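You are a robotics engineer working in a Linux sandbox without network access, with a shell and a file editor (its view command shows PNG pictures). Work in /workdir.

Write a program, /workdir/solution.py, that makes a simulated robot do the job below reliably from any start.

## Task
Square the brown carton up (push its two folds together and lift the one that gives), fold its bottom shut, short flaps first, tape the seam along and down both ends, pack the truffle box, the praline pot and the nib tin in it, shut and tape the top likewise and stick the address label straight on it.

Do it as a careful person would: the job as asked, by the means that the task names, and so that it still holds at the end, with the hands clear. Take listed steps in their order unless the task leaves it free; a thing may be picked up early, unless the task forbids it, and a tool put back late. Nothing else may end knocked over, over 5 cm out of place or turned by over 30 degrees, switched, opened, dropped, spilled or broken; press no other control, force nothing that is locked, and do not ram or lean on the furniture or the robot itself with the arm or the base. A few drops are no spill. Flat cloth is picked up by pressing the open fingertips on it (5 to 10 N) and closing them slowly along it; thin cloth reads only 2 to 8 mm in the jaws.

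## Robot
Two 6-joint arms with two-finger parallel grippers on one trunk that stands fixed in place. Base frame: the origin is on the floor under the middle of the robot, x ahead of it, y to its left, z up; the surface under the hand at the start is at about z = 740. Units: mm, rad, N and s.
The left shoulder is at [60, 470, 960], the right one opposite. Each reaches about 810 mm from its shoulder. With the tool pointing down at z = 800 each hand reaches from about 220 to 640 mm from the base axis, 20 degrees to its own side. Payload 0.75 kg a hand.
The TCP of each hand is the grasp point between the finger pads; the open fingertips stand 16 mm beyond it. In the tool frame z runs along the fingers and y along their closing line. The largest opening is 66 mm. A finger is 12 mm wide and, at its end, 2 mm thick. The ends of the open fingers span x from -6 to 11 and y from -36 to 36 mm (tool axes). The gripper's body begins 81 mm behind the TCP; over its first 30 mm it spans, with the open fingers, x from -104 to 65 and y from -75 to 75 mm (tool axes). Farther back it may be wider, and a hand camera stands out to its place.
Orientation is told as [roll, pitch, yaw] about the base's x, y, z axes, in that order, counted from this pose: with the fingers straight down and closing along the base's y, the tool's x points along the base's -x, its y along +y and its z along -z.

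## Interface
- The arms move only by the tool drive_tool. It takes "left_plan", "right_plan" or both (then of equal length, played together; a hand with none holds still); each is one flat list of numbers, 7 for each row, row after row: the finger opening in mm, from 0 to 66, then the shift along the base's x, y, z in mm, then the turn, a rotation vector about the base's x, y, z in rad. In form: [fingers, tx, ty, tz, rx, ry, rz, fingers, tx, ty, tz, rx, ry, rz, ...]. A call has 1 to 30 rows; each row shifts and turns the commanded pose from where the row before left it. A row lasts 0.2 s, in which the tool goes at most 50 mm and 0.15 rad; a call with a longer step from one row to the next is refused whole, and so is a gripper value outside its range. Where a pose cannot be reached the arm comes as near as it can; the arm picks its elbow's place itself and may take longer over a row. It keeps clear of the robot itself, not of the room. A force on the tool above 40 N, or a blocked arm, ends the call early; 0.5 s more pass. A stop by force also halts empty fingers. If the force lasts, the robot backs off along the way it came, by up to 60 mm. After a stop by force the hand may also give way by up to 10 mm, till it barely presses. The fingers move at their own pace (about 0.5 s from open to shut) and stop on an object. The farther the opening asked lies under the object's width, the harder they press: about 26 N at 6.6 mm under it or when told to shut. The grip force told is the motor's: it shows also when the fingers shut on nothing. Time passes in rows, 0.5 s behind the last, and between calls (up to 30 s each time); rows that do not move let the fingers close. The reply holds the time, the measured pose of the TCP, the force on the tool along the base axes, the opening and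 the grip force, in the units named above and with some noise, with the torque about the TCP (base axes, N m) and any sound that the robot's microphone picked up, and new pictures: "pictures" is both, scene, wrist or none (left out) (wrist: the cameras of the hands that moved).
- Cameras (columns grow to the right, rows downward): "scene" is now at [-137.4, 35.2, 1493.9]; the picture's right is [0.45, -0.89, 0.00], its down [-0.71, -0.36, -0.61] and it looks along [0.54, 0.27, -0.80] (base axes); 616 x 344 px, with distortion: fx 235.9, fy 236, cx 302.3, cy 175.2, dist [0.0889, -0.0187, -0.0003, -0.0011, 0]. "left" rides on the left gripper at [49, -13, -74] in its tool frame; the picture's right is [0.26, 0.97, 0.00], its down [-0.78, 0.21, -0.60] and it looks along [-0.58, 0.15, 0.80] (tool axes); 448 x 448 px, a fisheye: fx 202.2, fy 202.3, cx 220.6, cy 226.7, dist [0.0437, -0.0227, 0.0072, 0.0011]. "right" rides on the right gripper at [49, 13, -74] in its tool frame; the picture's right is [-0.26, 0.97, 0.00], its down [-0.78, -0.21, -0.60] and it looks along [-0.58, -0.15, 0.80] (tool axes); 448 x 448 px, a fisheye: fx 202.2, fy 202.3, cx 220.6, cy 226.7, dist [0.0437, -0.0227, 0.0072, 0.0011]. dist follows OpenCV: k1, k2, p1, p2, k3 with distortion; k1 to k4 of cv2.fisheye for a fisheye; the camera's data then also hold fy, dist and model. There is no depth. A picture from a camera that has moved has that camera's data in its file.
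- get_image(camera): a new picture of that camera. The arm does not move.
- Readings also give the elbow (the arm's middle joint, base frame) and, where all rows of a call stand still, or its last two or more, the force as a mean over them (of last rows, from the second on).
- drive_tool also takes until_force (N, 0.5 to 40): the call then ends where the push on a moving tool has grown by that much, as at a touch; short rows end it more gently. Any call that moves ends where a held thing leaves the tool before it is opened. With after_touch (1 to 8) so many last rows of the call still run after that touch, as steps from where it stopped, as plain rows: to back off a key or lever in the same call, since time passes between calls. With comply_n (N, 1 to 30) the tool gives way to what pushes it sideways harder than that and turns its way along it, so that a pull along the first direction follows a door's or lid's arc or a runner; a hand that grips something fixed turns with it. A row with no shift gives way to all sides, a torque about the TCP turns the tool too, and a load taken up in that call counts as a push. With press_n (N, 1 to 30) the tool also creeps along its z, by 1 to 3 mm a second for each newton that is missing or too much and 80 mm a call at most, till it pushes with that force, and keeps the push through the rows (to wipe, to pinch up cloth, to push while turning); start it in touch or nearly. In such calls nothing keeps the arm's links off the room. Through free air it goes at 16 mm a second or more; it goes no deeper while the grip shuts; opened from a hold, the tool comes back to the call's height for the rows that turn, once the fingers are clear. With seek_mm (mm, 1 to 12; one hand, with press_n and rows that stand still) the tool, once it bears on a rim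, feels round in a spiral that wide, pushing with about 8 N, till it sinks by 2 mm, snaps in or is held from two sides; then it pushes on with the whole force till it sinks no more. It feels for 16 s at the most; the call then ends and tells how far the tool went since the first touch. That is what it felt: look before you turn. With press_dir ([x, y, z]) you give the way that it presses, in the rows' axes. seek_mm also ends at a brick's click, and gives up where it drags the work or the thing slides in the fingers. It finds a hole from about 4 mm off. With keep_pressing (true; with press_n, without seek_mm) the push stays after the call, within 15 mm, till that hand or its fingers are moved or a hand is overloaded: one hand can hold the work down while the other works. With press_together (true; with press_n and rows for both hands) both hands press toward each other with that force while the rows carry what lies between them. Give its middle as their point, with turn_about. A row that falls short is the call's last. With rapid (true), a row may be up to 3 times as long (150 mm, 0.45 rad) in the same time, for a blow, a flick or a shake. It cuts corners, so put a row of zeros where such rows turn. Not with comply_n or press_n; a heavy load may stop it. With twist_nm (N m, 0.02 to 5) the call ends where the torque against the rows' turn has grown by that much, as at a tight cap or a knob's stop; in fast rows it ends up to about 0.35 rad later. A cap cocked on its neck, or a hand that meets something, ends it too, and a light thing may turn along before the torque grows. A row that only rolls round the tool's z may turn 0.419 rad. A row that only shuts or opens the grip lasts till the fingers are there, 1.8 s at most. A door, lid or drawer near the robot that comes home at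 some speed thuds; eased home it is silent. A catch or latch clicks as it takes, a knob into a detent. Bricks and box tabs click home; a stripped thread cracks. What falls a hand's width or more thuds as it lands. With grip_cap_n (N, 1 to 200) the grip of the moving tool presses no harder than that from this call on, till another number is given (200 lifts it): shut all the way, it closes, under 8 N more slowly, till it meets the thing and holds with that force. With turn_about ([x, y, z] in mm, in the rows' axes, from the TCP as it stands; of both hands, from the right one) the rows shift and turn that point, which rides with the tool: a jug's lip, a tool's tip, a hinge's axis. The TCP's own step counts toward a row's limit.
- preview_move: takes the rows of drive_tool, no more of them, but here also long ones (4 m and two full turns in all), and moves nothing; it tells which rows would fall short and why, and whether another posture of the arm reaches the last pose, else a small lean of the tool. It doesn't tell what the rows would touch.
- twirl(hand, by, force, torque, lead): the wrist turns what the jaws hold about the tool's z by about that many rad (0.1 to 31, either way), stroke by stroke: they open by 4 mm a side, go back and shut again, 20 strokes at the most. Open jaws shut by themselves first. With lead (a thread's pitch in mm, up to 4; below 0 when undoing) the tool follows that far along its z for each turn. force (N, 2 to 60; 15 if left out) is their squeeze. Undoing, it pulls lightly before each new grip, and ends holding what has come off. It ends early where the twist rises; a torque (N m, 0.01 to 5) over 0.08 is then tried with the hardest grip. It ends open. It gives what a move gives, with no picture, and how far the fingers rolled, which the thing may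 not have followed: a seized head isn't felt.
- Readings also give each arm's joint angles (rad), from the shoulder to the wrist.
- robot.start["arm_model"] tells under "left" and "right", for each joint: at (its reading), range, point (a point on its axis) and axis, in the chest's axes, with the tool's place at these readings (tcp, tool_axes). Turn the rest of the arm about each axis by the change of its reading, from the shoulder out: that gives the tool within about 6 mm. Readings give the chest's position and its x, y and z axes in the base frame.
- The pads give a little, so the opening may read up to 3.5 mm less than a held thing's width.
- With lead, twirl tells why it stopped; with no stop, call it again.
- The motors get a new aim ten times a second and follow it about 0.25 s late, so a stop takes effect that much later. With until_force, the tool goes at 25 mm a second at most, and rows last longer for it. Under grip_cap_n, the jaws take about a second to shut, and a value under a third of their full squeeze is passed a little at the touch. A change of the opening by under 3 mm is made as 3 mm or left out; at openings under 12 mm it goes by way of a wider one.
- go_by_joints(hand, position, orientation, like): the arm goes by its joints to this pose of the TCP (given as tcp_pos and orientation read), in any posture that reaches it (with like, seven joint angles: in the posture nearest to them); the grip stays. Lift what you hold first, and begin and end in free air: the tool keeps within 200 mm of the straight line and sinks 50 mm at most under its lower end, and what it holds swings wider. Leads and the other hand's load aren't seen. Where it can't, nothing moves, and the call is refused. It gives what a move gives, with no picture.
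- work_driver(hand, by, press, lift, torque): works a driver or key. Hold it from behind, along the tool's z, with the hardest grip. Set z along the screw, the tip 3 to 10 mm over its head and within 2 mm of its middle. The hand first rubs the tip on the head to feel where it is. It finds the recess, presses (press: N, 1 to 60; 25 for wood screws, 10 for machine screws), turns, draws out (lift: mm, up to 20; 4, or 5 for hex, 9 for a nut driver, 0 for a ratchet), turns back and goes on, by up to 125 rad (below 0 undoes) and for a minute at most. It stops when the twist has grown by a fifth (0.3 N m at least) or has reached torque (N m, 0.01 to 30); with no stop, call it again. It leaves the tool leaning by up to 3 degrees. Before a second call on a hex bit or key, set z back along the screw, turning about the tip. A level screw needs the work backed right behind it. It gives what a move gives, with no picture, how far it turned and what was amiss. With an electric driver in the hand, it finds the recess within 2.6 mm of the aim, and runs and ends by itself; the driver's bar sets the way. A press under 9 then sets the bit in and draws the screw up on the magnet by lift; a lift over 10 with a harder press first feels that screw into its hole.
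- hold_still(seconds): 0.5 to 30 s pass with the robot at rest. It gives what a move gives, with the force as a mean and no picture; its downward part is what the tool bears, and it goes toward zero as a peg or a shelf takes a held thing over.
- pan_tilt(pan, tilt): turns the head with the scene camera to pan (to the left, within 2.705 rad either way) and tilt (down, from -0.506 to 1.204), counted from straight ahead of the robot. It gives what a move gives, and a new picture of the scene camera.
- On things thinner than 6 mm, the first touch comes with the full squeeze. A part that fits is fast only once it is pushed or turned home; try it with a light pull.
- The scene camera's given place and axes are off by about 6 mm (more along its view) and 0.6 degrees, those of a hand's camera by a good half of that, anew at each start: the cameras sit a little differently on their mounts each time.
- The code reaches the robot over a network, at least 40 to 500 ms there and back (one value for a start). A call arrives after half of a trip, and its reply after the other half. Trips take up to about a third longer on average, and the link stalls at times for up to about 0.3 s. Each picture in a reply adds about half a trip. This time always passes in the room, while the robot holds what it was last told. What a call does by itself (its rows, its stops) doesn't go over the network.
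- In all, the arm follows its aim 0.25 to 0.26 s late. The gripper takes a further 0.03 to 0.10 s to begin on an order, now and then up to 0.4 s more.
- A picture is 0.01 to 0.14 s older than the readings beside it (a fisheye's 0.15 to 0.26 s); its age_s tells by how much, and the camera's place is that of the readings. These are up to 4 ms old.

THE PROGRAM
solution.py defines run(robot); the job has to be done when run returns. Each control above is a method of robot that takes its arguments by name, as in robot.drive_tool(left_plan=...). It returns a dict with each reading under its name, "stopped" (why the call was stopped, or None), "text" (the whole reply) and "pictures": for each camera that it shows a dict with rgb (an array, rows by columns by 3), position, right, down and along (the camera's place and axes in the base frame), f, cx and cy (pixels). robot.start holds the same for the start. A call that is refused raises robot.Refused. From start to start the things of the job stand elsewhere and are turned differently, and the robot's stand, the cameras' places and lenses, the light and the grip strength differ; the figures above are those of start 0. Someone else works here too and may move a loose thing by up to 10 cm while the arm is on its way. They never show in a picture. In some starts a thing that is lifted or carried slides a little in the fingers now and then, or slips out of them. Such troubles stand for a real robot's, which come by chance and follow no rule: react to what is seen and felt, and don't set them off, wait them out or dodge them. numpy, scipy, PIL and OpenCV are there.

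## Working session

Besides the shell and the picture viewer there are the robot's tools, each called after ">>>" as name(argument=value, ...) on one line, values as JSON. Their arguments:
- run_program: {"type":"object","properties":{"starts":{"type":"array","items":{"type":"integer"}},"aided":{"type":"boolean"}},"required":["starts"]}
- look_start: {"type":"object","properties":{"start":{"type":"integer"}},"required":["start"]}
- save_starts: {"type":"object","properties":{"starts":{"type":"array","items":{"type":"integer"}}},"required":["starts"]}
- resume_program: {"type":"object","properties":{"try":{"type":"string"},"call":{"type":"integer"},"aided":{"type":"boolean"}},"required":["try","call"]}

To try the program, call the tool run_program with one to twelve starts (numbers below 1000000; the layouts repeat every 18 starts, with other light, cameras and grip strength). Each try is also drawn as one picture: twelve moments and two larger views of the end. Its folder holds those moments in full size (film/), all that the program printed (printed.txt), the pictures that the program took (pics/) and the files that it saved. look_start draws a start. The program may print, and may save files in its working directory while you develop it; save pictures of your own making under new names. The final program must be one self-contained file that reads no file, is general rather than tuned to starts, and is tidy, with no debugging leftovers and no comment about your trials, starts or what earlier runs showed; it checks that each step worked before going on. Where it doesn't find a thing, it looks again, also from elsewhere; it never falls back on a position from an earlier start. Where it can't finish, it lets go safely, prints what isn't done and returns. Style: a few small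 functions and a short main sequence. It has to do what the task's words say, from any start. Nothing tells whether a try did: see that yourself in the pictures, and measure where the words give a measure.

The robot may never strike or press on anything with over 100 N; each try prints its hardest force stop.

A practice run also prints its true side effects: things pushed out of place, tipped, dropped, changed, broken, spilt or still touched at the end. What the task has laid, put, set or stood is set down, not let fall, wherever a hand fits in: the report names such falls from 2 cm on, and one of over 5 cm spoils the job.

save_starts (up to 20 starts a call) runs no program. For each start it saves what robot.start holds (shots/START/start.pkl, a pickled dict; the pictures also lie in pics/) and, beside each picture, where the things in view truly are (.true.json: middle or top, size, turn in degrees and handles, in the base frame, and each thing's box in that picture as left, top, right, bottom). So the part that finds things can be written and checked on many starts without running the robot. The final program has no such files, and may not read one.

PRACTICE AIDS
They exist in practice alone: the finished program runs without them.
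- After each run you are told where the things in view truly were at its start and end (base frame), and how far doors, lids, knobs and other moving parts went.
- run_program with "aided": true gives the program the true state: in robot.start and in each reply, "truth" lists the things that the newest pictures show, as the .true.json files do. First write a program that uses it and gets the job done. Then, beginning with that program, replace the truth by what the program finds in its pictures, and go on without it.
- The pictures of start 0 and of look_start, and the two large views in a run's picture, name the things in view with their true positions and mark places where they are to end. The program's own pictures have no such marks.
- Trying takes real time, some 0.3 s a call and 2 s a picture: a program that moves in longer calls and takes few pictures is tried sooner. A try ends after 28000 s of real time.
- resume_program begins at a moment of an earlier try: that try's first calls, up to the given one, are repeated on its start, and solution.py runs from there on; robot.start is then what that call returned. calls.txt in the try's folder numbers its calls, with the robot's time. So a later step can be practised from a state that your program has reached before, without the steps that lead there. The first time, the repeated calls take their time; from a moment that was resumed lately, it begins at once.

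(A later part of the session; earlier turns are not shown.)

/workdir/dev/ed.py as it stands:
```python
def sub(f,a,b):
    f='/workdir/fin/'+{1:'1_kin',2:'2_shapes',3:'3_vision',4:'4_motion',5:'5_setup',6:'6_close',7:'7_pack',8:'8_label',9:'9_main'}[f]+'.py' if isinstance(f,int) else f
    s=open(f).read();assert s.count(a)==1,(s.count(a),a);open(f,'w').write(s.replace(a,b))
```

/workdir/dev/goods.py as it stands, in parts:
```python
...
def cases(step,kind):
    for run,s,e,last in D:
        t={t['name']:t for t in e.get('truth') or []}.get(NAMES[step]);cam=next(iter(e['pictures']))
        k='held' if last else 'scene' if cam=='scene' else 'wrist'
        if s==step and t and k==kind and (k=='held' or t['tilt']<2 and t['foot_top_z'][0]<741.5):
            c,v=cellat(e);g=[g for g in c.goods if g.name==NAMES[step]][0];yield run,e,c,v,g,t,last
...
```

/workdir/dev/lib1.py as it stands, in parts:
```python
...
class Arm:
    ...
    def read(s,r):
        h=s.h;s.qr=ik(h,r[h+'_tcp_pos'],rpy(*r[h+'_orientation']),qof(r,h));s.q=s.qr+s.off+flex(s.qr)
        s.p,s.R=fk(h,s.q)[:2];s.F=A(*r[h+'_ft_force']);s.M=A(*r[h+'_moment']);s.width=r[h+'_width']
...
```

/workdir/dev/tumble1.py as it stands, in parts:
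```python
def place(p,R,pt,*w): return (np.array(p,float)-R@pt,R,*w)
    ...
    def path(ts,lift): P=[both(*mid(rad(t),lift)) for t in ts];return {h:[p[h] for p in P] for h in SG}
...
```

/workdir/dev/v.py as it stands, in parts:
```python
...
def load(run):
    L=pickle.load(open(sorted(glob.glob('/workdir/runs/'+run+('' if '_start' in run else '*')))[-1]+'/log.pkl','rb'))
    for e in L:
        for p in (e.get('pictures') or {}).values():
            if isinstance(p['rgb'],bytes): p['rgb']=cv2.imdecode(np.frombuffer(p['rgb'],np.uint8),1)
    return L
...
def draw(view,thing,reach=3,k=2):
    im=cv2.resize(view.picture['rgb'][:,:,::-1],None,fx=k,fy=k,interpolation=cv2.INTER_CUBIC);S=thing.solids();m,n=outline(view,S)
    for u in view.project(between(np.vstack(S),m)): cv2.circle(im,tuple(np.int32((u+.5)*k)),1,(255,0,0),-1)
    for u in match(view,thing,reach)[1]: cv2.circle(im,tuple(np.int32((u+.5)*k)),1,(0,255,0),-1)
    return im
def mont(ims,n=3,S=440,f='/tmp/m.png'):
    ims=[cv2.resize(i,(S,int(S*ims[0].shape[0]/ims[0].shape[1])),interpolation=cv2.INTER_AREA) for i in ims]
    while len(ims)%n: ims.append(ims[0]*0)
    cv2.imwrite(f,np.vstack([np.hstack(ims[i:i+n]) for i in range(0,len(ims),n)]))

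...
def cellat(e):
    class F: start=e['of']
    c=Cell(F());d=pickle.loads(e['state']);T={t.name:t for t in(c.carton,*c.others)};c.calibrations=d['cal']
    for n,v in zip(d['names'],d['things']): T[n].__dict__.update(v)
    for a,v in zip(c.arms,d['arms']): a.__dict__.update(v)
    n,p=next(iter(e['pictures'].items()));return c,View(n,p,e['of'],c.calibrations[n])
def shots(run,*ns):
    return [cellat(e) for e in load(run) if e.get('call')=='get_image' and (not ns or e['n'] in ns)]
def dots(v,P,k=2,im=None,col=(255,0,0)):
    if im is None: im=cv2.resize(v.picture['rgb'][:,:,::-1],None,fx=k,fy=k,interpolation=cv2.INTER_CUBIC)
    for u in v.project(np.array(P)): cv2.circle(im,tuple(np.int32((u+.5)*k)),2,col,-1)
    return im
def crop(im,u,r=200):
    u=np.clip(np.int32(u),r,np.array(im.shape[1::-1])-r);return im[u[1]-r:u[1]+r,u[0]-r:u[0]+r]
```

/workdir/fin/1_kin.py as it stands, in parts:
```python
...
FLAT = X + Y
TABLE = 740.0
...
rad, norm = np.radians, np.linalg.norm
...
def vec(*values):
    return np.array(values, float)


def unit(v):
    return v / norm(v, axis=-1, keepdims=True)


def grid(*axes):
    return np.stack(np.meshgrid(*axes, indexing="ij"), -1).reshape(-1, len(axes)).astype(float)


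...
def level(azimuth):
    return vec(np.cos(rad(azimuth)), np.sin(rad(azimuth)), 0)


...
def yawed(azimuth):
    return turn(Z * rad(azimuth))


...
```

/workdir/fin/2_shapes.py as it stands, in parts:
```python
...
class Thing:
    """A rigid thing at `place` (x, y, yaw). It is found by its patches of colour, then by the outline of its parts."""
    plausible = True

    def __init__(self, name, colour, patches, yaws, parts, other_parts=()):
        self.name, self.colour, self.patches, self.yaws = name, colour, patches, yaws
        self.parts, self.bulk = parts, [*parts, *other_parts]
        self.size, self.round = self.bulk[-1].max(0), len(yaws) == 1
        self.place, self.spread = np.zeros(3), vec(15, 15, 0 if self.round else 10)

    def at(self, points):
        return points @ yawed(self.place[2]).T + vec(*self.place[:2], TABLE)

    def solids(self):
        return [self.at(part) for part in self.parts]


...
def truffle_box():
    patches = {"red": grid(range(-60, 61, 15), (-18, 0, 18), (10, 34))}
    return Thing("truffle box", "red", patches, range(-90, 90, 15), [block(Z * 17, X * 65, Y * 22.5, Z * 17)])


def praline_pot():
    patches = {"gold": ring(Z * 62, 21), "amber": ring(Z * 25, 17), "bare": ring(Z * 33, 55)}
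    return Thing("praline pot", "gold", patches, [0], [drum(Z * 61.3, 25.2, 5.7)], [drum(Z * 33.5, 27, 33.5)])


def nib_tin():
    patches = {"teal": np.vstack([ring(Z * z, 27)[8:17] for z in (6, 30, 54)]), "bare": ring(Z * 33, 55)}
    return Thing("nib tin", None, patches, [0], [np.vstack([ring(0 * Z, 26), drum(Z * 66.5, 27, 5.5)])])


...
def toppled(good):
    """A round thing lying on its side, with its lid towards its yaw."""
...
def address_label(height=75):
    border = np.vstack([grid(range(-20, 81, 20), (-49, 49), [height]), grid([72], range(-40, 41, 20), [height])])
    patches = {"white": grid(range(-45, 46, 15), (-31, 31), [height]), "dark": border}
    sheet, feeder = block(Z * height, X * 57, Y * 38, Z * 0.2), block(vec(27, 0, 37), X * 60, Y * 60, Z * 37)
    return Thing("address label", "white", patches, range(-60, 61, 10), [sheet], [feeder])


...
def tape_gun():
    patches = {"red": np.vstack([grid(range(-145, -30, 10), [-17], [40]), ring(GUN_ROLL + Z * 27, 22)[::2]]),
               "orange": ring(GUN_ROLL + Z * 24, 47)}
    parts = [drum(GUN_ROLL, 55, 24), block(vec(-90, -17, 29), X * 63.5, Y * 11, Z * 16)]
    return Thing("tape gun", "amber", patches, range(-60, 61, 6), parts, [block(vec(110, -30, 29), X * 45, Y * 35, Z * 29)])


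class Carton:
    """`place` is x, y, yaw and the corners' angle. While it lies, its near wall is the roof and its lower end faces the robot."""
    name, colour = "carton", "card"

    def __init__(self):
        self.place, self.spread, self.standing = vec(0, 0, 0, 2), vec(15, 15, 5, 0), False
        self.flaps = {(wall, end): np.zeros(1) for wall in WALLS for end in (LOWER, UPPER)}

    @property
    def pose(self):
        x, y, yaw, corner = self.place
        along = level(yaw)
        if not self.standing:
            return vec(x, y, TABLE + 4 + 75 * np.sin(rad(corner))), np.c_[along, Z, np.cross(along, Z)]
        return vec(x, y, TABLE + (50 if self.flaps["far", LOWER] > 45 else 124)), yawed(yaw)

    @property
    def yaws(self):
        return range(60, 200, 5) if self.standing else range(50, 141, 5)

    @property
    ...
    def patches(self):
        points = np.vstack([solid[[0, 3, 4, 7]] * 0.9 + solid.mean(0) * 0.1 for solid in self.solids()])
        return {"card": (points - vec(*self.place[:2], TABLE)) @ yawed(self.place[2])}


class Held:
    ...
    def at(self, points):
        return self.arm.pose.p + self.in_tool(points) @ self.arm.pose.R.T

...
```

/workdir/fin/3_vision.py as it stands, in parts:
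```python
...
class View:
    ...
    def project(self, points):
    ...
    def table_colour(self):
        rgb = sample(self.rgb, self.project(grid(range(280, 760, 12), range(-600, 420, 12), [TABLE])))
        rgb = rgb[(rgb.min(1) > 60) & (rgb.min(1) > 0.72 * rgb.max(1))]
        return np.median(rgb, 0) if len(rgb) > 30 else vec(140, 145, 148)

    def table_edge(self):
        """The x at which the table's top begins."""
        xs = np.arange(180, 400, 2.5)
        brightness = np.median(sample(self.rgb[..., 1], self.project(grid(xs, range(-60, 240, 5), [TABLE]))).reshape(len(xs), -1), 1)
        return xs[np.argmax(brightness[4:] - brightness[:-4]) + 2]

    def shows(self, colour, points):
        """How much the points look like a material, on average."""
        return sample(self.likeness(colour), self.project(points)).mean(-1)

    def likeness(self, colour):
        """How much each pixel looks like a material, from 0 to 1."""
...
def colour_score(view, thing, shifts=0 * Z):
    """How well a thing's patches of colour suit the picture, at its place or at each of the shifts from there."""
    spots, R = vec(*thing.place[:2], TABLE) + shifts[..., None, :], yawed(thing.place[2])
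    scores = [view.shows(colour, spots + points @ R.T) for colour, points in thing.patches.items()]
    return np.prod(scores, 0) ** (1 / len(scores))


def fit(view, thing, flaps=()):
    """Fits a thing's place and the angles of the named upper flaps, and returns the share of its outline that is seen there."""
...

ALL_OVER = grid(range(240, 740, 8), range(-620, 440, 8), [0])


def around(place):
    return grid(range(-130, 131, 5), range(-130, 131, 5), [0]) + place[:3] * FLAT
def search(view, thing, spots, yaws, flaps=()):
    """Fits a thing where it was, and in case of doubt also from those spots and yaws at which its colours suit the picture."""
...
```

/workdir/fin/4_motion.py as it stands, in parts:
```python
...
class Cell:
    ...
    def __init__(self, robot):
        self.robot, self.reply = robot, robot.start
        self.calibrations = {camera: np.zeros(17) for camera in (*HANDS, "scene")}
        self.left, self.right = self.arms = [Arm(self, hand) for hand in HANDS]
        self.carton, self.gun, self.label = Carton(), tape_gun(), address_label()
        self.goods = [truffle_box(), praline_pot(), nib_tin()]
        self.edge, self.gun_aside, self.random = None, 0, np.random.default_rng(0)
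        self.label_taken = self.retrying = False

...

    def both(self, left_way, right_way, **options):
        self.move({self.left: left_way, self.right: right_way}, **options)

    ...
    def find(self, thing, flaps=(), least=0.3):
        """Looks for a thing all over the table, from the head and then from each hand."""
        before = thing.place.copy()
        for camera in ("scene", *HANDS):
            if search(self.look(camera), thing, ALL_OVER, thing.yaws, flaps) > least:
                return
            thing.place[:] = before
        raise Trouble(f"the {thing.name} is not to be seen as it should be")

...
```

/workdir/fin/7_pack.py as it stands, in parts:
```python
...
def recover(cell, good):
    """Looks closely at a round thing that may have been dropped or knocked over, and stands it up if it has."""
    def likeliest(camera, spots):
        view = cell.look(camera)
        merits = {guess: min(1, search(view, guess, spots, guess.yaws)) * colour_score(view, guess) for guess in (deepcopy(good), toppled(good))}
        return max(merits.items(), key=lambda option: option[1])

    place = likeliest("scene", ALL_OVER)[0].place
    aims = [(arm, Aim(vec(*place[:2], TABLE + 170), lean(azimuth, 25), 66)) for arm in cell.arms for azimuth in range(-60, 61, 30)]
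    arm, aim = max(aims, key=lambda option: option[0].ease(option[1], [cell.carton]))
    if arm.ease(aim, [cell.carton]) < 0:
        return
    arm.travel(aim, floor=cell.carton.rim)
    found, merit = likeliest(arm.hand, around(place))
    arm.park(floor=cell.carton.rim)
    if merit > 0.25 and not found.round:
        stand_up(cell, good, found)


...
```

```bash
cd /workdir && cat dev/harness.py dev/build.py dev/v.py; echo ------; cat /tmp/t2.py; echo -----; cat dev/goods.py; echo ----; cat dev/srch.py; cat /tmp/d.sh; cat dev/ed.py; cat dev/sum.sh
```

```text
# ================= DEV HARNESS
import pickle,sys,traceback,base64,zlib,time
np.set_printoptions(precision=1,suppress=True,linewidth=200)
LOGF=open('log.txt','w');LOG=[]
def say(*a): print(*a,file=LOGF,flush=True)
def I(v): return str(np.round(v).astype(int).tolist()).replace(' ','')
def where():
    f=sys._getframe(2);o=[]
    while f:
        if f.f_code.co_name not in('play','move','both','shift','grip','look','call','run','<listcomp>','wait','<module>','track2','run0') and f.f_globals is globals(): o.append(f.f_code.co_name)
        f=f.f_back
    return '<'.join(o[:2])
def flapline(T):
    return ' '.join('%s=%.0f'%(''.join(w[0] for w in n.split()[2:]),t['now']) for n,t in sorted(T.items()) if 'now' in t and abs(t['now'])>2.5 and 'back wall' not in n and 'right wall' not in n)
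def truecarton(T):
    T={n[13:]:t for n,t in T.items() if n.startswith('brown carton')}
    th=[T[n+' wall']['now'] if n!='back' else 180-T['back wall']['now'] for n in('left','right','back') if n+' wall' in T]
    th=rad(np.mean(th)) if th else np.pi/2;d=vec(-np.cos(th),np.sin(th),0);m=vec(d[1],-d[0],0);P=[];Q=[]
    for n,c in {'left':110*X+2*m,'right':-110*X-2*m,'front':-75*d-2*Y,'back':75*d+2*Y}.items():
        for e,w in((-1,' bottom flap'),(1,' top flap')):
            if n+w in T: P.append(c+Z*e*(44 if n in HANDS else 48));Q.append(T[n+w]['pivot'])
        w=n+' wall' if n!='front' else ''
        if w in T: P.append(c);Q.append(T[w]['centre'])
    if len(P)<4: return None
    P,Q=np.array(P),np.array(Q);R=Rotation.align_vectors(Q-Q.mean(0),P-P.mean(0))[0].as_matrix();p=Q.mean(0)-R@P.mean(0)
    return vec(p[0],p[1],heading(R[:,0]),np.degrees(th)),p,R
def trueplace(T,thing):
    if thing.name=='carton': t=truecarton(T);return t and (t[0],t[1][2])
    t=T.get({'tape gun':'red tape gun'}.get(thing.name,thing.name))
    return t and (vec(*t['centre'][:2],t['yaw']+90*(thing.name=='address label')),t['centre'][2])
class Spy:
    def __init__(s,robot): s.r=robot;s.start=robot.start;s.Refused=robot.Refused;s.n=N0;s.T={};s.cell=None;s.now={}
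    def __getattr__(s,name):
        def call(**k):
            w=where()
            if FILM and name=='drive_tool' and any(f in w for f in FILM): k['pictures']='both'
            s.n+=1;r=getattr(s.r,name)(**k);e=dict(r,n=s.n,tag=w,call=name);LOG.append(e);c=s.cell
            s.now={t['name']:t for t in r.get('truth') or []} or s.now;s.T.update(s.now)
            if name=='get_image': e['of']={k:v for k,v in c.reply.items() if k not in('pictures','truth')};e['state']=snapshot(c)
            for l in r['text'].split('\n'):
                if l and not l.startswith(('left_','right_','time_s','chest','head pan','stops so','left joints','right joints','pictures')) and name!='get_image': say('   >>',l[:200])
            if name=='drive_tool':
                o=''
                for a in c.arms:
                    if a.hand+'_plan' in k:
                        p,R=true_pose(a.hand,joint_reading(r,a.hand),a.calibration)
                        o+=' %s%s e%s F%s w%.1f'%(a.hand[0].upper(),I(p),I(p-a.goal.p),I(r[a.hand+'_ft_force']),r[a.hand+'_width'])
                t=truecarton(s.now) if k.get('pictures') else None
                say(s.n,w+o,'| '+flapline(s.now)+' '+I([*t[0],t[1][2]]) if t else '')
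            return r
        return call
def snapshot(c):
    keep=lambda o,*no:{k:v for k,v in o.__dict__.items() if k not in no}
    return pickle.dumps({'cal':c.calibrations,'things':[keep(t,'patches','parts','bulk','colour','size','round') for t in(c.carton,*c.others)],'arms':[keep(a,'cell','holding') for a in c.arms],
        'holding':[getattr(a.holding,'name',None) for a in c.arms],'cell':keep(c,'robot','reply','left','right','arms','calibrations','carton','gun','label','goods'),'names':[t.name for t in(c.carton,*c.others)]})
def restore(c,blob):
    d=pickle.loads(blob);T={t.name:t for t in(c.carton,*c.others)};c.calibrations=d['cal'];c.__dict__.update(d['cell'])
    for n,v in zip(d['names'],d['things']): T[n].__dict__.update({k:x for k,x in v.items() if k not in('colour','size','round')})
    c.goods=[g for g in c.goods if g.name in d['names']]
    for a,v,h in zip(c.arms,d['arms'],d['holding']): a.__dict__.update(v if norm(v['aim']-a.q)<.1 else {'calibration':v['calibration']});a.holding=T.get(h)
fit0=fit
def fit(views,thing,flaps=()):
    q=fit0(views,thing,flaps);t=trueplace(SPY.now,thing)
    if sys._getframe(1).f_code.co_name=='<dictcomp>' or sys._getframe(1).f_locals.get('thing',thing) is not thing: return q
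    e='' if not t else 'err %s z%.0f'%(np.round(np.r_[(thing.place-t[0])[:2],wrap((thing.place-t[0])[2:],180)*(thing.spread[2:]>0)],1),t[1])
    say('  %d fit'%SPY.n,views.name[0],thing.name,I(thing.place),'q',I(q*100),e,*(['flaps',I([thing.flaps[f,UPPER][0] for f in flaps]),flapline(SPY.now)] if flaps else []));return q
def roller_truth(gun):
    t=SPY.now.get('red tape gun')
    if not t or 'handles' not in t: return ''
    C=vec(*t['centre']);d=unit(C-t['handles'][0]);w=gun.at(Z)-gun.at(0*Z);w=unit(w-d*(d@w));G=np.c_[d,np.cross(w,d),w]@turn(-Z*rad(10.3))
    return 'vs truth '+I((gun.at(GUN_ROLLER)-C-G@(GUN_ROLLER*FLAT))@SPY.cell.carton.pose[1])
def adjust(views,thing,unknowns,reaches,f=adjust):
    q=f(views,thing,unknowns,reaches)
    if isinstance(thing,Held):
        c=SPY.cell;t=SPY.now.get(thing.thing.name)
        say('      held',I(q*100),'slip',I(thing.slip*[57,57,57,1,1,1]),*(['roller',I((thing.at(GUN_ROLLER)-c.carton.top())@c.carton.pose[1]),roller_truth(thing)] if thing.thing is c.gun else
            ['vs truth',I(thing.at(Z*thing.thing.size[2]/2)-t['centre']),'tilt',t['tilt']] if t else []))
    return q
if 'is_taped' in globals():
    def is_taped(view,carton,spots,f=is_taped):
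        m=np.array(spots);m=grid(m[:1,0],range(-5,-70,-5)) if m[0,1] else grid(range(-105,106,15),[0])
        rgb=sample(view.rgb,view.project(np.array([[carton.top(a,far,up) for far in(0,-42,42)] for a,up in m])));w=np.log(rgb[...,0]/rgb[...,2])
        say('    tape',view.name,I(100*(w[:,0]-w[:,1:].min(1))));return f(view,carton,spots)
run0=run;cell0=Cell.__init__
def init(c,robot):
    cell0(c,robot);robot.cell=c
    if STATE: restore(c,zlib.decompress(base64.b64decode(STATE)))
Cell.__init__=init
def spied(i,step):
    def go(cell):
        if not any(e.get('step')==i for e in LOG): pickle.dump((SPY.n,snapshot(cell)),open('state%d.pkl'%i,'wb'))
        LOG.append({'step':i});say('== step',i,STEPS0[i][0],'call',SPY.n,'cpu %.0f'%time.process_time())
        try: step(cell)
        except Exception: say(''.join(traceback.format_exc().splitlines(True)[-7:]));raise
    return go
STEPS0=list(STEPS);STEPS[:]=[(n,spied(i,f)) for i,(n,f) in enumerate(STEPS0)][FIRST:LAST+1]
def run(robot):
    global SPY
    SPY=Spy(robot)
    try:
        run0(SPY)
        if LAST+1<len(STEPS0): pickle.dump((SPY.n,snapshot(SPY.cell)),open('state%d.pkl'%(LAST+1),'wb'))
    except Exception: say('ABORT',traceback.format_exc()[-300:]);print('abort')
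    say('== end call',SPY.n,'cpu %.0f'%time.process_time())
    for e in LOG:
        for p in (e.get('pictures') or {}).values(): p['rgb']=cv2.imencode('.png',p['rgb'])[1].tobytes()
    pickle.dump(LOG,open('log.pkl','wb'))
# build.py final | build.py FIRST LAST [run] [film,tags] : writes solution.py
import sys,glob,pickle,base64,zlib
src=''.join(open(f).read() for f in sorted(glob.glob('/workdir/fin/[0-9]*.py')))
a=sys.argv[1:]
if a[0]!='final':
    n0,state=0,''
    if len(a)>2 and a[2]!='-':
        d=sorted(glob.glob('/workdir/runs/'+a[2]+'*'))[-1];n0,blob=pickle.load(open(d+'/state%s.pkl'%a[0],'rb'));state=base64.b64encode(zlib.compress(blob)).decode()
        print('resume',d.split('/')[-1],'call',n0)
    src+='\nFIRST,LAST,N0,FILM,STATE=%s,%s,%d,%r,%r\n'%(a[0],a[1],n0,a[3].split(',') if len(a)>3 else [],state)+open('/workdir/dev/harness.py').read()
open('/workdir/solution.py','w').write(src)
# offline access to the final modules
import glob,pickle,sys,os,time
for f in sorted(glob.glob('/workdir/fin/[0-9]*.py')): exec(compile(open(f).read(),f,'exec'))
np.set_printoptions(precision=2,suppress=True,linewidth=180)
def load(run):
    L=pickle.load(open(sorted(glob.glob('/workdir/runs/'+run+('' if '_start' in run else '*')))[-1]+'/log.pkl','rb'))
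    for e in L:
        for p in (e.get('pictures') or {}).values():
            if isinstance(p['rgb'],bytes): p['rgb']=cv2.imdecode(np.frombuffer(p['rgb'],np.uint8),1)
    return L
def truths(L):
    T={}
    for r in L:
        for t in r.get('truth') or []: T[t['name']]=t
    return T
def newcal(): return {n:np.zeros(17) for n in('left','right','scene')}
def draw(view,thing,reach=3,k=2):
    im=cv2.resize(view.picture['rgb'][:,:,::-1],None,fx=k,fy=k,interpolation=cv2.INTER_CUBIC);S=thing.solids();m,n=outline(view,S)
    for u in view.project(between(np.vstack(S),m)): cv2.circle(im,tuple(np.int32((u+.5)*k)),1,(255,0,0),-1)
    for u in match(view,thing,reach)[1]: cv2.circle(im,tuple(np.int32((u+.5)*k)),1,(0,255,0),-1)
    return im
def mont(ims,n=3,S=440,f='/tmp/m.png'):
    ims=[cv2.resize(i,(S,int(S*ims[0].shape[0]/ims[0].shape[1])),interpolation=cv2.INTER_AREA) for i in ims]
    while len(ims)%n: ims.append(ims[0]*0)
    cv2.imwrite(f,np.vstack([np.hstack(ims[i:i+n]) for i in range(0,len(ims),n)]))

def flatview(run):
    L=load(run);T=truths(L);t=T['brown carton left wall'];b=T['brown carton back wall']
    yaw=np.mean([heading(vec(*T['brown carton %s top flap'%n]['handles'][0])-T['brown carton %s bottom flap'%n]['pivot'])+90 for n in('left','back','front')])
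    c=(vec(*t['centre'])+b['centre'])/2-level(yaw)*17.5
    C=Carton();C.place[:3]=c[0],c[1],yaw;cal=newcal()
    V=[View(n,p,r['of'],cal[n]) for r in L if 'of' in r for n,p in r['pictures'].items()]
    S=[View('scene',r['pictures']['scene'],r,cal['scene']) for r in L[1:] if 'scene' in (r.get('pictures') or {})]
    return C,cal,V,S
def shot(s):
    import json
    r=pickle.load(open('/workdir/shots/%d/start.pkl'%s,'rb'));T={}
    for f in glob.glob('/workdir/shots/%d/pics/*.true.json'%s):
        d=json.load(open(f))
        for t in (d if isinstance(d,list) else d['things']): T[t['name']]=t
    return r,T
def cellat(e):
    class F: start=e['of']
    c=Cell(F());d=pickle.loads(e['state']);T={t.name:t for t in(c.carton,*c.others)};c.calibrations=d['cal']
    for n,v in zip(d['names'],d['things']): T[n].__dict__.update(v)
    for a,v in zip(c.arms,d['arms']): a.__dict__.update(v)
    n,p=next(iter(e['pictures'].items()));return c,View(n,p,e['of'],c.calibrations[n])
def shots(run,*ns):
    return [cellat(e) for e in load(run) if e.get('call')=='get_image' and (not ns or e['n'] in ns)]
def dots(v,P,k=2,im=None,col=(255,0,0)):
    if im is None: im=cv2.resize(v.picture['rgb'][:,:,::-1],None,fx=k,fy=k,interpolation=cv2.INTER_CUBIC)
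    for u in v.project(np.array(P)): cv2.circle(im,tuple(np.int32((u+.5)*k)),2,col,-1)
    return im
def crop(im,u,r=200):
    u=np.clip(np.int32(u),r,np.array(im.shape[1::-1])-r);return im[u[1]-r:u[1]+r,u[0]-r:u[0]+r]
------
exec(open('dev/goods.py').read())
def merits(v,g,spots=ALL_OVER):
    st,ly=deepcopy(g),toppled(g);st.place[:]=0;return [(min(1,search(v,x,spots,x.yaws)),colour_score(v,x),x.place.round()) for x in(st,ly)],ly
for c,v in shots('081_start31',375,379):
    t0=time.time();m,ly=merits(v,c.goods[0]);print(v.name,np.round([m[0][:2],m[1][:2]],2).tolist(),m[0][2],m[1][2],'%.1fs'%(time.time()-t0))
for kind in('scene','wrist'):
  for step in(8,9):
    o=[];seen=set()
    for run,e,c,v,g,t,_ in cases(step,kind):
        if (run,*np.round(vec(*t['centre'])/20)) in seen or kind=='wrist' and 'pick_up' not in e['tag']: continue
        seen.add((run,*np.round(vec(*t['centre'])/20)));m,ly=merits(v,g,ALL_OVER if kind=='scene' else around(vec(*t['centre'])))
        o.append([*m[0][:2],*m[1][:2],np.prod(m[1][:2])-np.prod(m[0][:2]),norm(m[0][2][:2]-t['centre'][:2])])
        if o[-1][-2]>-.1 or o[-1][-1]>12: print('  ',run,e['n'],e['tag'],np.round(o[-1],2))
    o=np.array(o);print(kind,step,len(o),'min',o.min(0),'median',np.median(o,0),'max',o.max(0))
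-----
# offline test of the goods' fits: python3 dev/goods.py  (collects /tmp/goods.pkl once)
exec(open('dev/v.py').read())
def collect():
    D=[]
    for d in sorted(glob.glob('runs/07[6-9]_*')+glob.glob('runs/08[1-9]_*')):
        run=os.path.basename(d);L=load(run);step=0;grasp={}
        for e in L:
            if 'step' in e: step=e['step'];continue
            if step not in(7,8,9): continue
            if e['call']=='drive_tool' and 'pick_up' in e['tag']: last=e
            if e['call']!='get_image': continue
            D.append((run,step,{k:v for k,v in e.items() if k!='text'},{k:v for k,v in last.items() if k not in('pictures','truth','text')} if 'check_hold' in e['tag'] else None))
    pickle.dump(D,open('/tmp/goods.pkl','wb'))
if not os.path.exists('/tmp/goods.pkl'): collect()
D=pickle.load(open('/tmp/goods.pkl','rb'))
NAMES={7:'truffle box',8:'praline pot',9:'nib tin'}
def cases(step,kind):
    for run,s,e,last in D:
        t={t['name']:t for t in e.get('truth') or []}.get(NAMES[step]);cam=next(iter(e['pictures']))
        k='held' if last else 'scene' if cam=='scene' else 'wrist'
        if s==step and t and k==kind and (k=='held' or t['tilt']<2 and t['foot_top_z'][0]<741.5):
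            c,v=cellat(e);g=[g for g in c.goods if g.name==NAMES[step]][0];yield run,e,c,v,g,t,last
def heldof(c,v,g,last):
    a=c.arms[v.name=='right'];p,R=true_pose(a.hand,joint_reading(last,a.hand),a.calibration);Y0=yawed(g.place[2])
    h=Held(a,g,(p-vec(*g.place[:2],TABLE))@Y0,Y0.T@R,60);h.grip-=h.R[:,1]*(h.grip@h.R[:,1]);return h
----
exec(open('/workdir/dev/v.py').read())
rng=np.random.default_rng(0)
for run in sys.argv[1:]:
    L=load(run);n=bad=0;t0=time.time();o=''
    for e in L:
        if e.get('call')!='get_image' or 'scene' not in e['pictures'] or not e['tag'].startswith('track'): continue
        c,v=cellat(e);c.look=lambda h:v
        if not c.calibrations['scene'].any(): continue
        things=[c.carton]+(c.others if 'drag' in e['tag'] else c.goods if 'pack_next' in e['tag'] else [])
        for T in things if rng.random()<.4 else ():
            if fit(v,T)<.6: continue
            good=T.place.copy();T.place[:3]+=rng.uniform(-1,1,3)*(60,60,20*(T.spread[2]>0));n+=1
            try: c.track(T)
            except Trouble: pass
            d=(T.place-good)[:3];d[2]=wrap(d[2],180)
            if norm(d)>6: bad+=1;o+=' | %d %s %s %s'%(e['n'],e['tag'][6:],T.name,d.round())
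            T.place[:]=good
    print(run,n,bad,'%.1fs each'%((time.time()-t0)/n),o)
cd /workdir; (timeout 280 python3 dev/dry2.py 0 2 5 9 > /tmp/a & OFF=1 timeout 280 python3 dev/dry2.py 1 4 11 15 >/tmp/b; wait); cat /tmp/a /tmp/b | sed -E 's/[LR]jump=[-0-9]*\([a-z_:0-9]*\)//g' | cut -c1-330
def sub(f,a,b):
    f='/workdir/fin/'+{1:'1_kin',2:'2_shapes',3:'3_vision',4:'4_motion',5:'5_setup',6:'6_close',7:'7_pack',8:'8_label',9:'9_main'}[f]+'.py' if isinstance(f,int) else f
    s=open(f).read();assert s.count(a)==1,(s.count(a),a);open(f,'w').write(s.replace(a,b))
#!/bin/bash
# sum.sh run : troubles, moved things, tape legs and label per start
for d in /workdir/runs/$1*; do echo "-- $(basename $d) $(grep -c . $d/log.txt) $(tail -1 $d/log.txt)"; grep -E "^Trouble|^Not done|abort" $d/printed.txt | cut -c1-130
awk '/^== step/{s=$3} /fit .* err/&&s>1&&!/ q 0 /{x=$0; sub(/.*err \[ */,"",x); split(x,a,/[] ]+/); if (a[1]*a[1]+a[2]*a[2]>225) {sub(/^ */,""); print "  off s" s, $0}} />> /&&!/rip|snap/&&!((s==4||s==10)&&/the held/){print "  s" s, substr($0,1,110)} /held/&&!/roller/{q=$2; gsub(/[][]/,"",q); if ($NF>4) print "  s" s, $0}' $d/log.txt | grep -v 'held thing left the tool; the comm.*XX' | awk '{k=$1 $2} c[k]++<3' | cut -c1-120
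grep "   tape [lr]" $d/log.txt | awk '{gsub(/[][]/,"",$3); n=split($3,a,","); k=0; for(i=1;i<=n;i++){if(a[i]>20)k=i; else break}; printf " %s%d", substr($2,1,1), k*5} END{print ""}'; grep "fit s address label" $d/log.txt | tail -1; done
```

```bash
cd /workdir && cat > /tmp/t3.py <<'EOF'
exec(open('dev/goods.py').read())
ims=[]
for c,v in shots('081_start31',375,379):
    g=c.goods[0];ly=toppled(g);ly.place[:]=309,192,-159
    print(v.name,g.name,{k:round(float(v.shows(k,ly.at(p))),2) for k,p in ly.patches.items()},colour_score(v,ly))
    if v.name=='scene':
        u=v.project(ly.at(Z*27));im=draw(v,ly,k=5);ims.append(crop(im,u*5,200))
        for k in('gold','amber','bare'):
            im=cv2.resize(np.uint8(v.likeness(k)*255),None,fx=5,fy=5);im=dots(v,ly.at(ly.patches[k]),5,cv2.cvtColor(im,cv2.COLOR_GRAY2BGR));ims.append(crop(im,u*5,200))
    print(fit(v,ly),ly.place)
    x=toppled(g);print(search(v,x,ALL_OVER,x.yaws),x.place,{k:round(float(v.shows(k,x.at(p))),2) for k,p in x.patches.items()})
    x=deepcopy(g);x.place[:]=0;print(search(v,x,ALL_OVER,x.yaws),x.place,{k:round(float(v.shows(k,x.at(p))),2) for k,p in x.patches.items()})
mont(ims,4,300)
EOF
python3 /tmp/t3.py
```

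```text
scene truffle box {'red': 0.27} 0.2731691Traceback (most recent call last):
  File "/tmp/t3.py", line 9, in <module>
    im=cv2.resize(np.uint8(v.likeness(k)*255),None,fx=5,fy=5);im=dots(v,ly.at(ly.patches[k]),5,cv2.cvtColor(im,cv2.COLOR_GRAY2BGR));ims.append(crop(im,u*5,200))
                                                                              ~~~~~~~~~~^^^
KeyError: 'gold'
```

View /tmp/m.png

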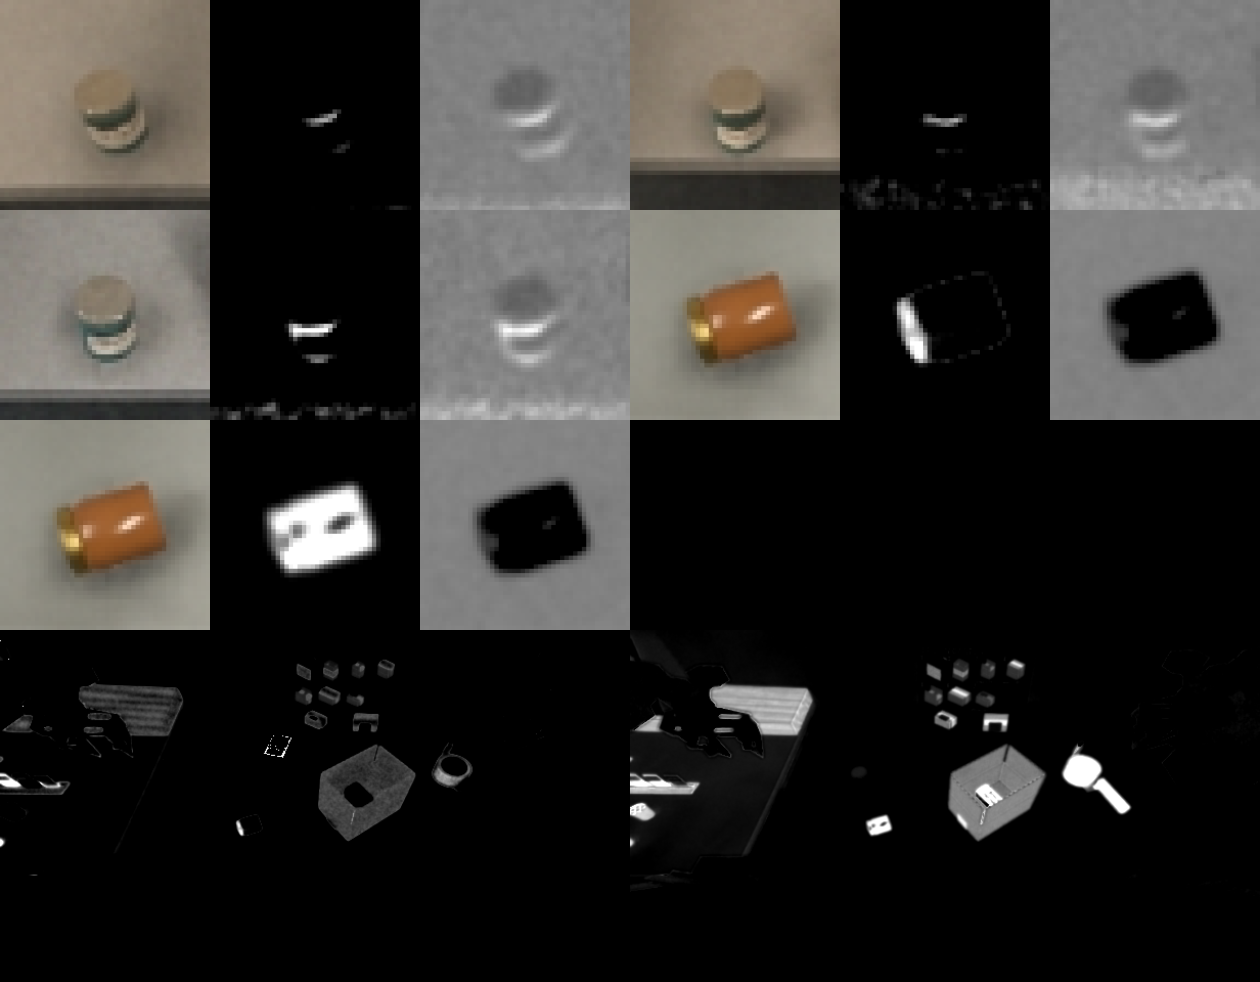

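```bash
cd /workdir && sed -i 's/g=c.goods\[0\]/g=c.goods[1]/' /tmp/t3.py && sed -i 's/merits(v,c.goods\[0\])/merits(v,c.goods[1])/' /tmp/t2.py && python3 /tmp/t3.py
```

```text
scene praline pot {'gold': 0.02, 'amber': 0.79, 'bare': 1.0} 0.22964203536086716
0.0 [ 328.51  190.45 -159.82]
0.9264705882352942 [309.29 190.46 113.28] {'gold': 0.87, 'amber': 0.9, 'bare': 1.0}
0.25 [291.93 191.63   0.  ] {'gold': 0.23, 'amber': 0.73, 'bare': 0.93}
left praline pot {'gold': 0.05, 'amber': 1.0, 'bare': 0.73} 0.33873727641516194
0.0 [ 299.97  172.3  -162.83]
0.7058823529411765 [311.88 187.42 109.81] {'gold': 0.95, 'amber': 0.82, 'bare': 0.7}
0.39285714285714285 [301.63 224.31   0.  ] {'gold': 0.48, 'amber': 0.52, 'bare': 0.71}
```

```bash
cd /workdir && time timeout 560 python3 /tmp/t2.py
```

```text
scene [[0.25, 0.54], [0.93, 0.92]] [292. 192.   0.] [309. 190. 113.] 1.9s
left [[0.39, 0.56], [0.71, 0.82]] [302. 224.   0.] [312. 187. 110.] 1.9s
   077_start9 415 track<pack_next [ 1.    0.86  0.93  0.86 -0.06  8.25]
   081_start21 332 track<pack_next [ 1.    0.91  0.9   0.93 -0.08  3.61]
scene 8 31 min [ 1.    0.84  0.53  0.41 -0.65  1.  ] median [ 1.    0.93  0.74  0.86 -0.29  4.12] max [ 1.    0.98  0.93  0.97 -0.06  8.25]
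   076_start6 354 track<pack_next [ 0.76  0.64  0.91  0.53 -0.01  5.1 ]
   078_start11 369 track<pack_next [ 0.85  0.69  0.8   0.6  -0.1   6.32]
   081_start23 374 track<pack_next [  0.86   0.33   0.71   0.3   -0.07 780.12]
   081_start23 396 track<pack_next [  0.78   0.28   0.8    0.38   0.08 583.09]
scene 9 31 min [ 0.76  0.28  0.36  0.28 -0.64  2.  ] median [ 0.86  0.78  0.74  0.49 -0.32  4.12] max [  1.     0.98   0.91   0.83   0.08 780.12]
wrist 8 31 min [ 0.57  0.74  0.31  0.69 -0.65  1.  ] median [ 1.    0.95  0.49  0.97 -0.43  4.47] max [ 1.    0.98  0.69  1.   -0.11  7.81]
   078_start5 429 track<pick_up [  0.05   0.49   0.24   0.45   0.09 176.31]
   078_start8 399 track<pick_up [  0.13   0.49   0.44   0.46   0.14 106.23]
   079_start12 381 track<pick_up [  0.1    0.51   0.24   0.49   0.07 115.55]
wrist 9 30 min [ 0.05  0.43  0.24  0.25 -0.74  1.  ] median [ 0.81  0.7   0.49  0.39 -0.4   5.  ] max [  1.     0.94   0.78   0.52   0.14 176.31]
real	3m2.945s
user	3m1.934s
sys	0m0.303s
```

```bash
cd /workdir && cat > /tmp/t3.py <<'EOF'
exec(open('dev/goods.py').read())
ims=[]
want={('081_start23',374),('081_start23',396),('078_start5',429),('078_start8',399),('079_start12',381),('076_start6',354)}
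for kind in('scene','wrist'):
  for run,e,c,v,g,t,_ in cases(9,kind):
    if (run,e['n']) not in want: continue
    g.place[:2]=t['centre'][:2]
    q=fit(v,g);print(run,e['n'],v.name,t['centre'],'fit',round(q,2),g.place,{k:round(float(v.shows(k,g.at(p))),2) for k,p in g.patches.items()},v.table_colour(),c.edge)
    g.place[:2]=t['centre'][:2]
    k=5 if kind=='scene' else 2
    u=v.project(g.at(Z*27));ims.append(crop(dots(v,g.at(g.patches['teal']),k),u*k,150))
    im=cv2.resize(np.uint8(v.likeness('teal')*255),None,fx=k,fy=k);ims.append(crop(cv2.cvtColor(im,cv2.COLOR_GRAY2BGR),u*k,150))
mont(ims,4,300)
EOF
python3 /tmp/t3.py
```

```text
076_start6 354 scene [267.0, 304.0, 776.0] fit 0.78 [262.06 303.52   0.  ] {'teal': 0.46, 'bare': 0.89} [140. 145. 148.] None
081_start23 374 scene [405.0, 275.0, 776.0] fit 0.83 [400.13 272.08   0.  ] {'teal': 0.18, 'bare': 0.99} [140. 145. 148.] None
081_start23 396 scene [373.0, 83.0, 776.0] fit 0.73 [370.18  80.81   0.  ] {'teal': 0.23, 'bare': 1.0} [140. 145. 148.] None
078_start5 429 right [377.0, 81.0, 776.0] fit 0.7 [371.88  84.76   0.  ] {'teal': 0.28, 'bare': 0.9} [140. 145. 148.] None
078_start8 399 right [350.0, 77.0, 776.0] fit 0.82 [352.16  81.82   0.  ] {'teal': 0.29, 'bare': 0.99} [140. 145. 148.] None
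079_start12 381 right [350.0, 74.0, 776.0] fit 0.8 [350.63  80.87   0.  ] {'teal': 0.2, 'bare': 0.94} [140. 145. 148.] None
```

View /tmp/m.png

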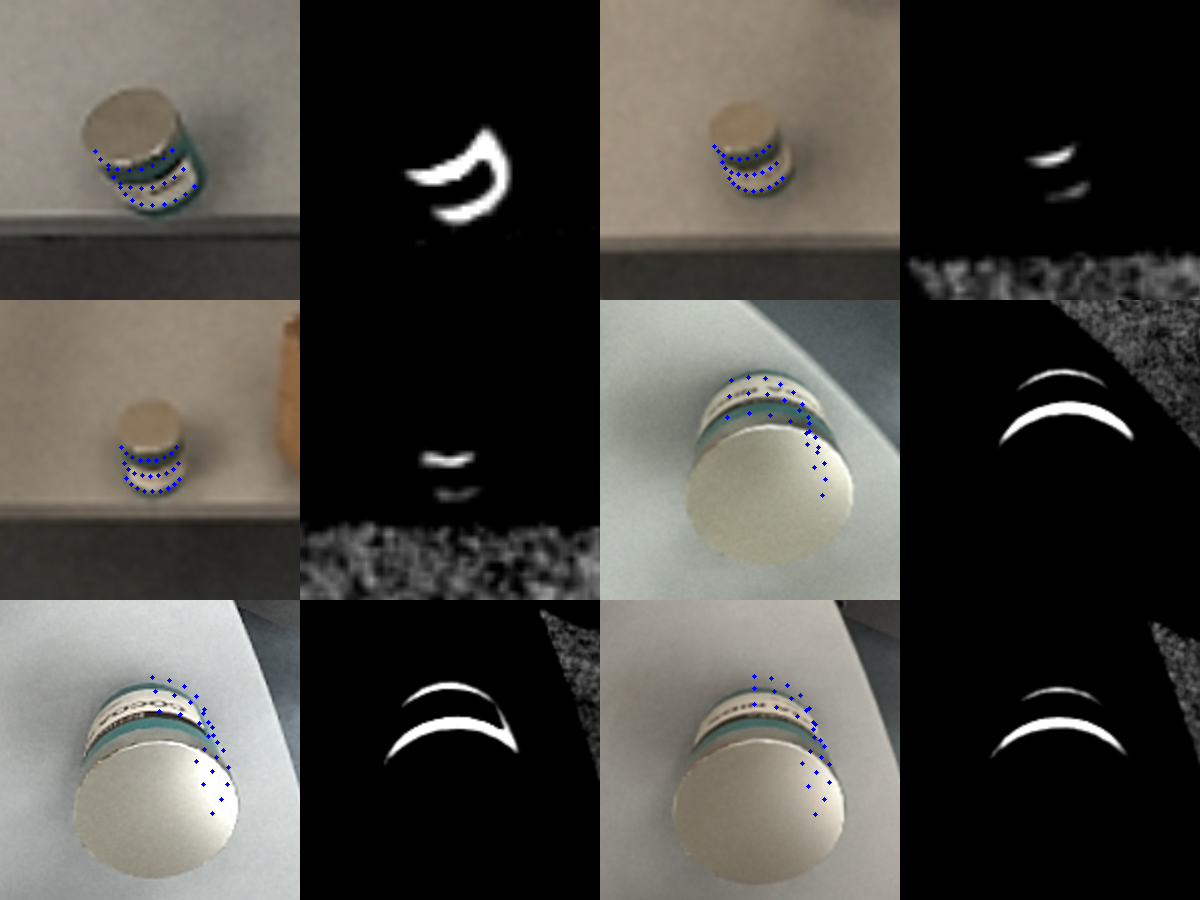

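```bash
cd /workdir && cat > /tmp/e.py <<'EOF'
exec(open('dev/ed.py').read())
sub(3,'''    spots, R = vec(*thing.place[:2], TABLE) + shifts[..., None, :], yawed(thing.place[2])
    scores = [view.shows(colour, spots + points @ R.T) for colour, points in thing.patches.items()]
''','''    spots = vec(*thing.place[:2], TABLE) + shifts[..., None, :]
    ahead = unit((spots - view.pose[0]) * FLAT) if thing.round else level(thing.place[2])
    scores = [view.shows(colour, spots + points[:, :1] * ahead + points[:, 1:2] * np.cross(Z, ahead) + points * Z)
              for colour, points in thing.patches.items()]
''')
sub(2,'for z in (6, 30, 54)]','for z in (4, 53)]')
sub(2,'''    name, colour = "carton", "card"
''','''    name, colour, round = "carton", "card", False
''')
sub(2,'''    """A rigid thing at `place` (x, y, yaw). It is found by its patches of colour, then by the outline of its parts."""''','''    """A rigid thing at `place` (x, y, yaw). It is found by its patches of colour, then by the outline of its parts.

    The patches of a round thing are given as seen along x."""''')
sub(3,'''ALL_OVER = grid(range(240, 740, 8), range(-620, 440, 8), [0])


''','')
sub(4,'''    def both(self''','''    @property
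    def table(self):
        return grid(np.arange(self.edge + 15, 740, 8), range(-620, 440, 8), [0])

    def both(self''')
sub(4,'self.edge, self.gun_aside, self.random = None, 0,','self.edge, self.gun_aside, self.random = 220, 0,')
sub(4,'thing, ALL_OVER, thing.yaws','thing, self.table, thing.yaws')
sub(7,'likeliest("scene", ALL_OVER)','likeliest("scene", cell.table)')
EOF
python3 /tmp/e.py && sed -i 's/spots=ALL_OVER/spots=None/; s/x,spots,x.yaws/x,grid(np.arange(v.table_edge()+15 if v.name=="scene" else 240,740,8),range(-620,440,8),[0]) if spots is None else spots,x.yaws/; s/ALL_OVER if kind/None if kind/; s/for step in(8,9)/for step in map(int,sys.argv[1:])/' /tmp/t2.py && (timeout 560 python3 /tmp/t2.py 8 > /tmp/a & timeout 560 python3 /tmp/t2.py 9 > /tmp/b; wait; cat /tmp/a /tmp/b)
```

```text
scene [[0.25, 0.54], [0.93, 0.92]] [292. 191.   0.] [309. 190. 113.] 1.9s
left [[0.39, 0.57], [0.71, 0.82]] [302. 224.   0.] [312. 187. 110.] 1.8s
   077_start9 415 track<pack_next [ 1.    0.87  0.93  0.87 -0.07  8.25]
scene 8 31 min [ 1.    0.84  0.5   0.78 -0.5   1.  ] median [ 1.    0.93  0.71  0.87 -0.29  4.12] max [ 1.    0.98  0.93  0.98 -0.07  8.25]
wrist 8 31 min [ 0.57  0.76  0.31  0.69 -0.65  1.  ] median [ 1.    0.95  0.49  0.97 -0.43  4.47] max [ 1.    0.98  0.69  1.   -0.11  7.81]
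scene [[0.25, 0.54], [0.93, 0.92]] [292. 191.   0.] [309. 190. 113.] 1.9s
left [[0.39, 0.57], [0.71, 0.82]] [302. 224.   0.] [312. 187. 110.] 2.0s
scene 9 31 min [ 0.73  0.5   0.47  0.18 -0.49  1.  ] median [ 0.86  0.86  0.83  0.57 -0.31  4.12] max [ 1.    0.99  1.    0.71 -0.12  7.81]
wrist 9 30 min [ 0.67  0.61  0.2   0.19 -0.74  1.  ] median [ 0.82  0.82  0.46  0.47 -0.45  5.  ] max [ 1.    0.99  0.76  0.58 -0.24  7.62]
```

```bash
cd /workdir && cat > dev/finds.py <<'EOF'
exec(open('/workdir/dev/v.py').read())
for d in sorted(glob.glob('runs/07[4-9]_*')+glob.glob('runs/08[1-9]_*'))[int(sys.argv[1])::2]:
    run=os.path.basename(d)
    if not os.path.exists(d+'/log.pkl'): continue
    L=load(run);E=[e for e in L if e.get('call')=='get_image' and e['tag'] in('find<survey','find<calibrate')]
    if len(E)<5: continue
    o=''
    for e,k in((E[0],0),(E[-1],1)):
        c,v=cellat(e);c.look=lambda h:v;T={t['name']:t for t in e['truth']};old=c.carton.place.copy()
        if k: c.edge=v.table_edge()
        for g in ([truffle_box(),praline_pot(),nib_tin(),tape_gun(),address_label()] if k else [Carton()]):
            q=search(v,g,c.table,g.yaws);t=T.get({'tape gun':'red tape gun','carton':'brown carton'}.get(g.name,g.name))
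            err=norm(g.place[:2]-t['centre'][:2]) if t else -1
            o+=' %s %.2f/%.2f/%d'%(g.name.split()[-1],q,colour_score(v,g),err)
    print(run,o,flush=True)
EOF
(timeout 560 python3 dev/finds.py 0 > /tmp/a & timeout 560 python3 dev/finds.py 1 > /tmp/b; wait; cat /tmp/a /tmp/b)
```

```text
077_start15  carton 0.99/0.92/60 box 1.00/0.95/1 pot 1.00/0.89/0 tin 0.90/0.99/0 gun 0.98/0.99/5 label 1.00/0.79/0
077_start5  carton 0.94/0.95/67 box 1.00/0.94/7 pot 1.00/0.95/8 tin 0.78/0.81/9 gun 0.91/0.97/4 label 1.00/0.89/8
077_start9  carton 0.99/0.90/-1 box 1.00/0.93/3 pot 1.00/0.86/7 tin 0.88/0.88/3 gun 0.89/0.98/1 label 1.00/0.90/6
078_start15  carton 0.99/0.92/60 box 1.00/0.96/2 pot 1.00/0.89/0 tin 0.83/0.99/0 gun 0.97/0.99/5 label 1.00/0.80/0
078_start8  carton 0.99/0.93/-1 box 1.00/0.95/4 pot 1.00/0.84/3 tin 0.86/0.90/6 gun 0.85/0.99/9 label 1.00/0.87/5
079_start10  carton 0.99/0.90/-1 box 1.02/0.92/1 pot 1.00/0.86/3 tin 0.59/0.11/45 gun 1.00/0.96/5 label 1.00/0.79/3
079_start15  carton 0.99/0.92/60 box 1.00/0.96/1 pot 1.00/0.89/0 tin 0.79/0.99/0 gun 0.97/0.99/5 label 1.00/0.80/0
079_start5  carton 0.94/0.95/67 box 1.00/0.94/7 pot 1.00/0.95/8 tin 0.76/0.81/9 gun 0.91/0.97/4 label 1.00/0.89/8
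081_start20  carton 0.95/0.95/-1 box 1.00/0.92/3 pot 1.00/0.89/4 tin 0.84/0.94/1 gun 0.81/0.99/9 label 0.86/0.84/2
081_start23  carton 0.99/0.86/-1 box 1.00/0.90/4 pot 1.00/0.92/5 tin 0.75/0.48/5 gun 0.91/0.94/4 label 1.00/0.81/5
081_start31  carton 0.82/0.93/-1 box 1.00/0.97/2 pot 0.96/0.94/2 tin 0.97/0.97/2 gun 1.02/0.99/3 label 1.00/0.84/3
077_start4  carton 0.88/0.97/73 box 1.00/0.96/5 pot 1.00/0.94/4 tin 0.92/0.95/4 gun 0.90/1.00/10 label 1.00/0.86/7
077_start7  carton 0.95/0.95/94 box 1.00/0.91/3 pot 1.00/0.88/4 tin 0.72/0.85/3 gun 0.99/0.96/3 label 0.98/0.85/5
078_start11  carton 1.00/0.93/-1 box 1.00/0.89/6 pot 1.00/0.86/6 tin 0.80/0.82/4 gun 0.94/0.97/15 label 1.00/0.82/5
078_start5  carton 0.92/0.95/68 box 1.00/0.94/7 pot 1.00/0.96/7 tin 0.78/0.80/8 gun 0.91/0.97/4 label 1.00/0.89/8
079_start1  carton 1.00/0.91/-1 box 0.92/0.90/2 pot 1.00/0.84/4 tin 0.84/0.82/4 gun 0.95/0.96/4 label 1.00/0.84/4
079_start12  carton 1.00/0.93/88 box 0.94/0.92/4 pot 1.00/0.81/4 tin 0.86/0.79/3 gun 0.97/0.97/7 label 1.00/0.89/4
079_start17  carton 1.00/0.92/-1 box 1.00/0.95/1 pot 1.00/0.95/0 tin 1.04/0.76/1 gun 0.97/0.98/5 label 0.98/0.88/0
081_start19  carton 1.00/0.91/-1 box 0.92/0.90/1 pot 1.00/0.83/3 tin 0.83/0.83/2 gun 0.97/0.96/5 label 1.00/0.85/3
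081_start21  carton 1.00/0.92/77 box 1.00/0.94/3 pot 1.00/0.89/3 tin 0.91/0.97/3 gun 0.91/0.93/5 label 1.00/0.91/4
081_start25  carton 1.00/0.92/-1 box 1.00/0.92/4 pot 1.00/0.88/8 tin 0.86/0.80/6 gun 1.01/0.94/5 label 0.93/0.77/9
```

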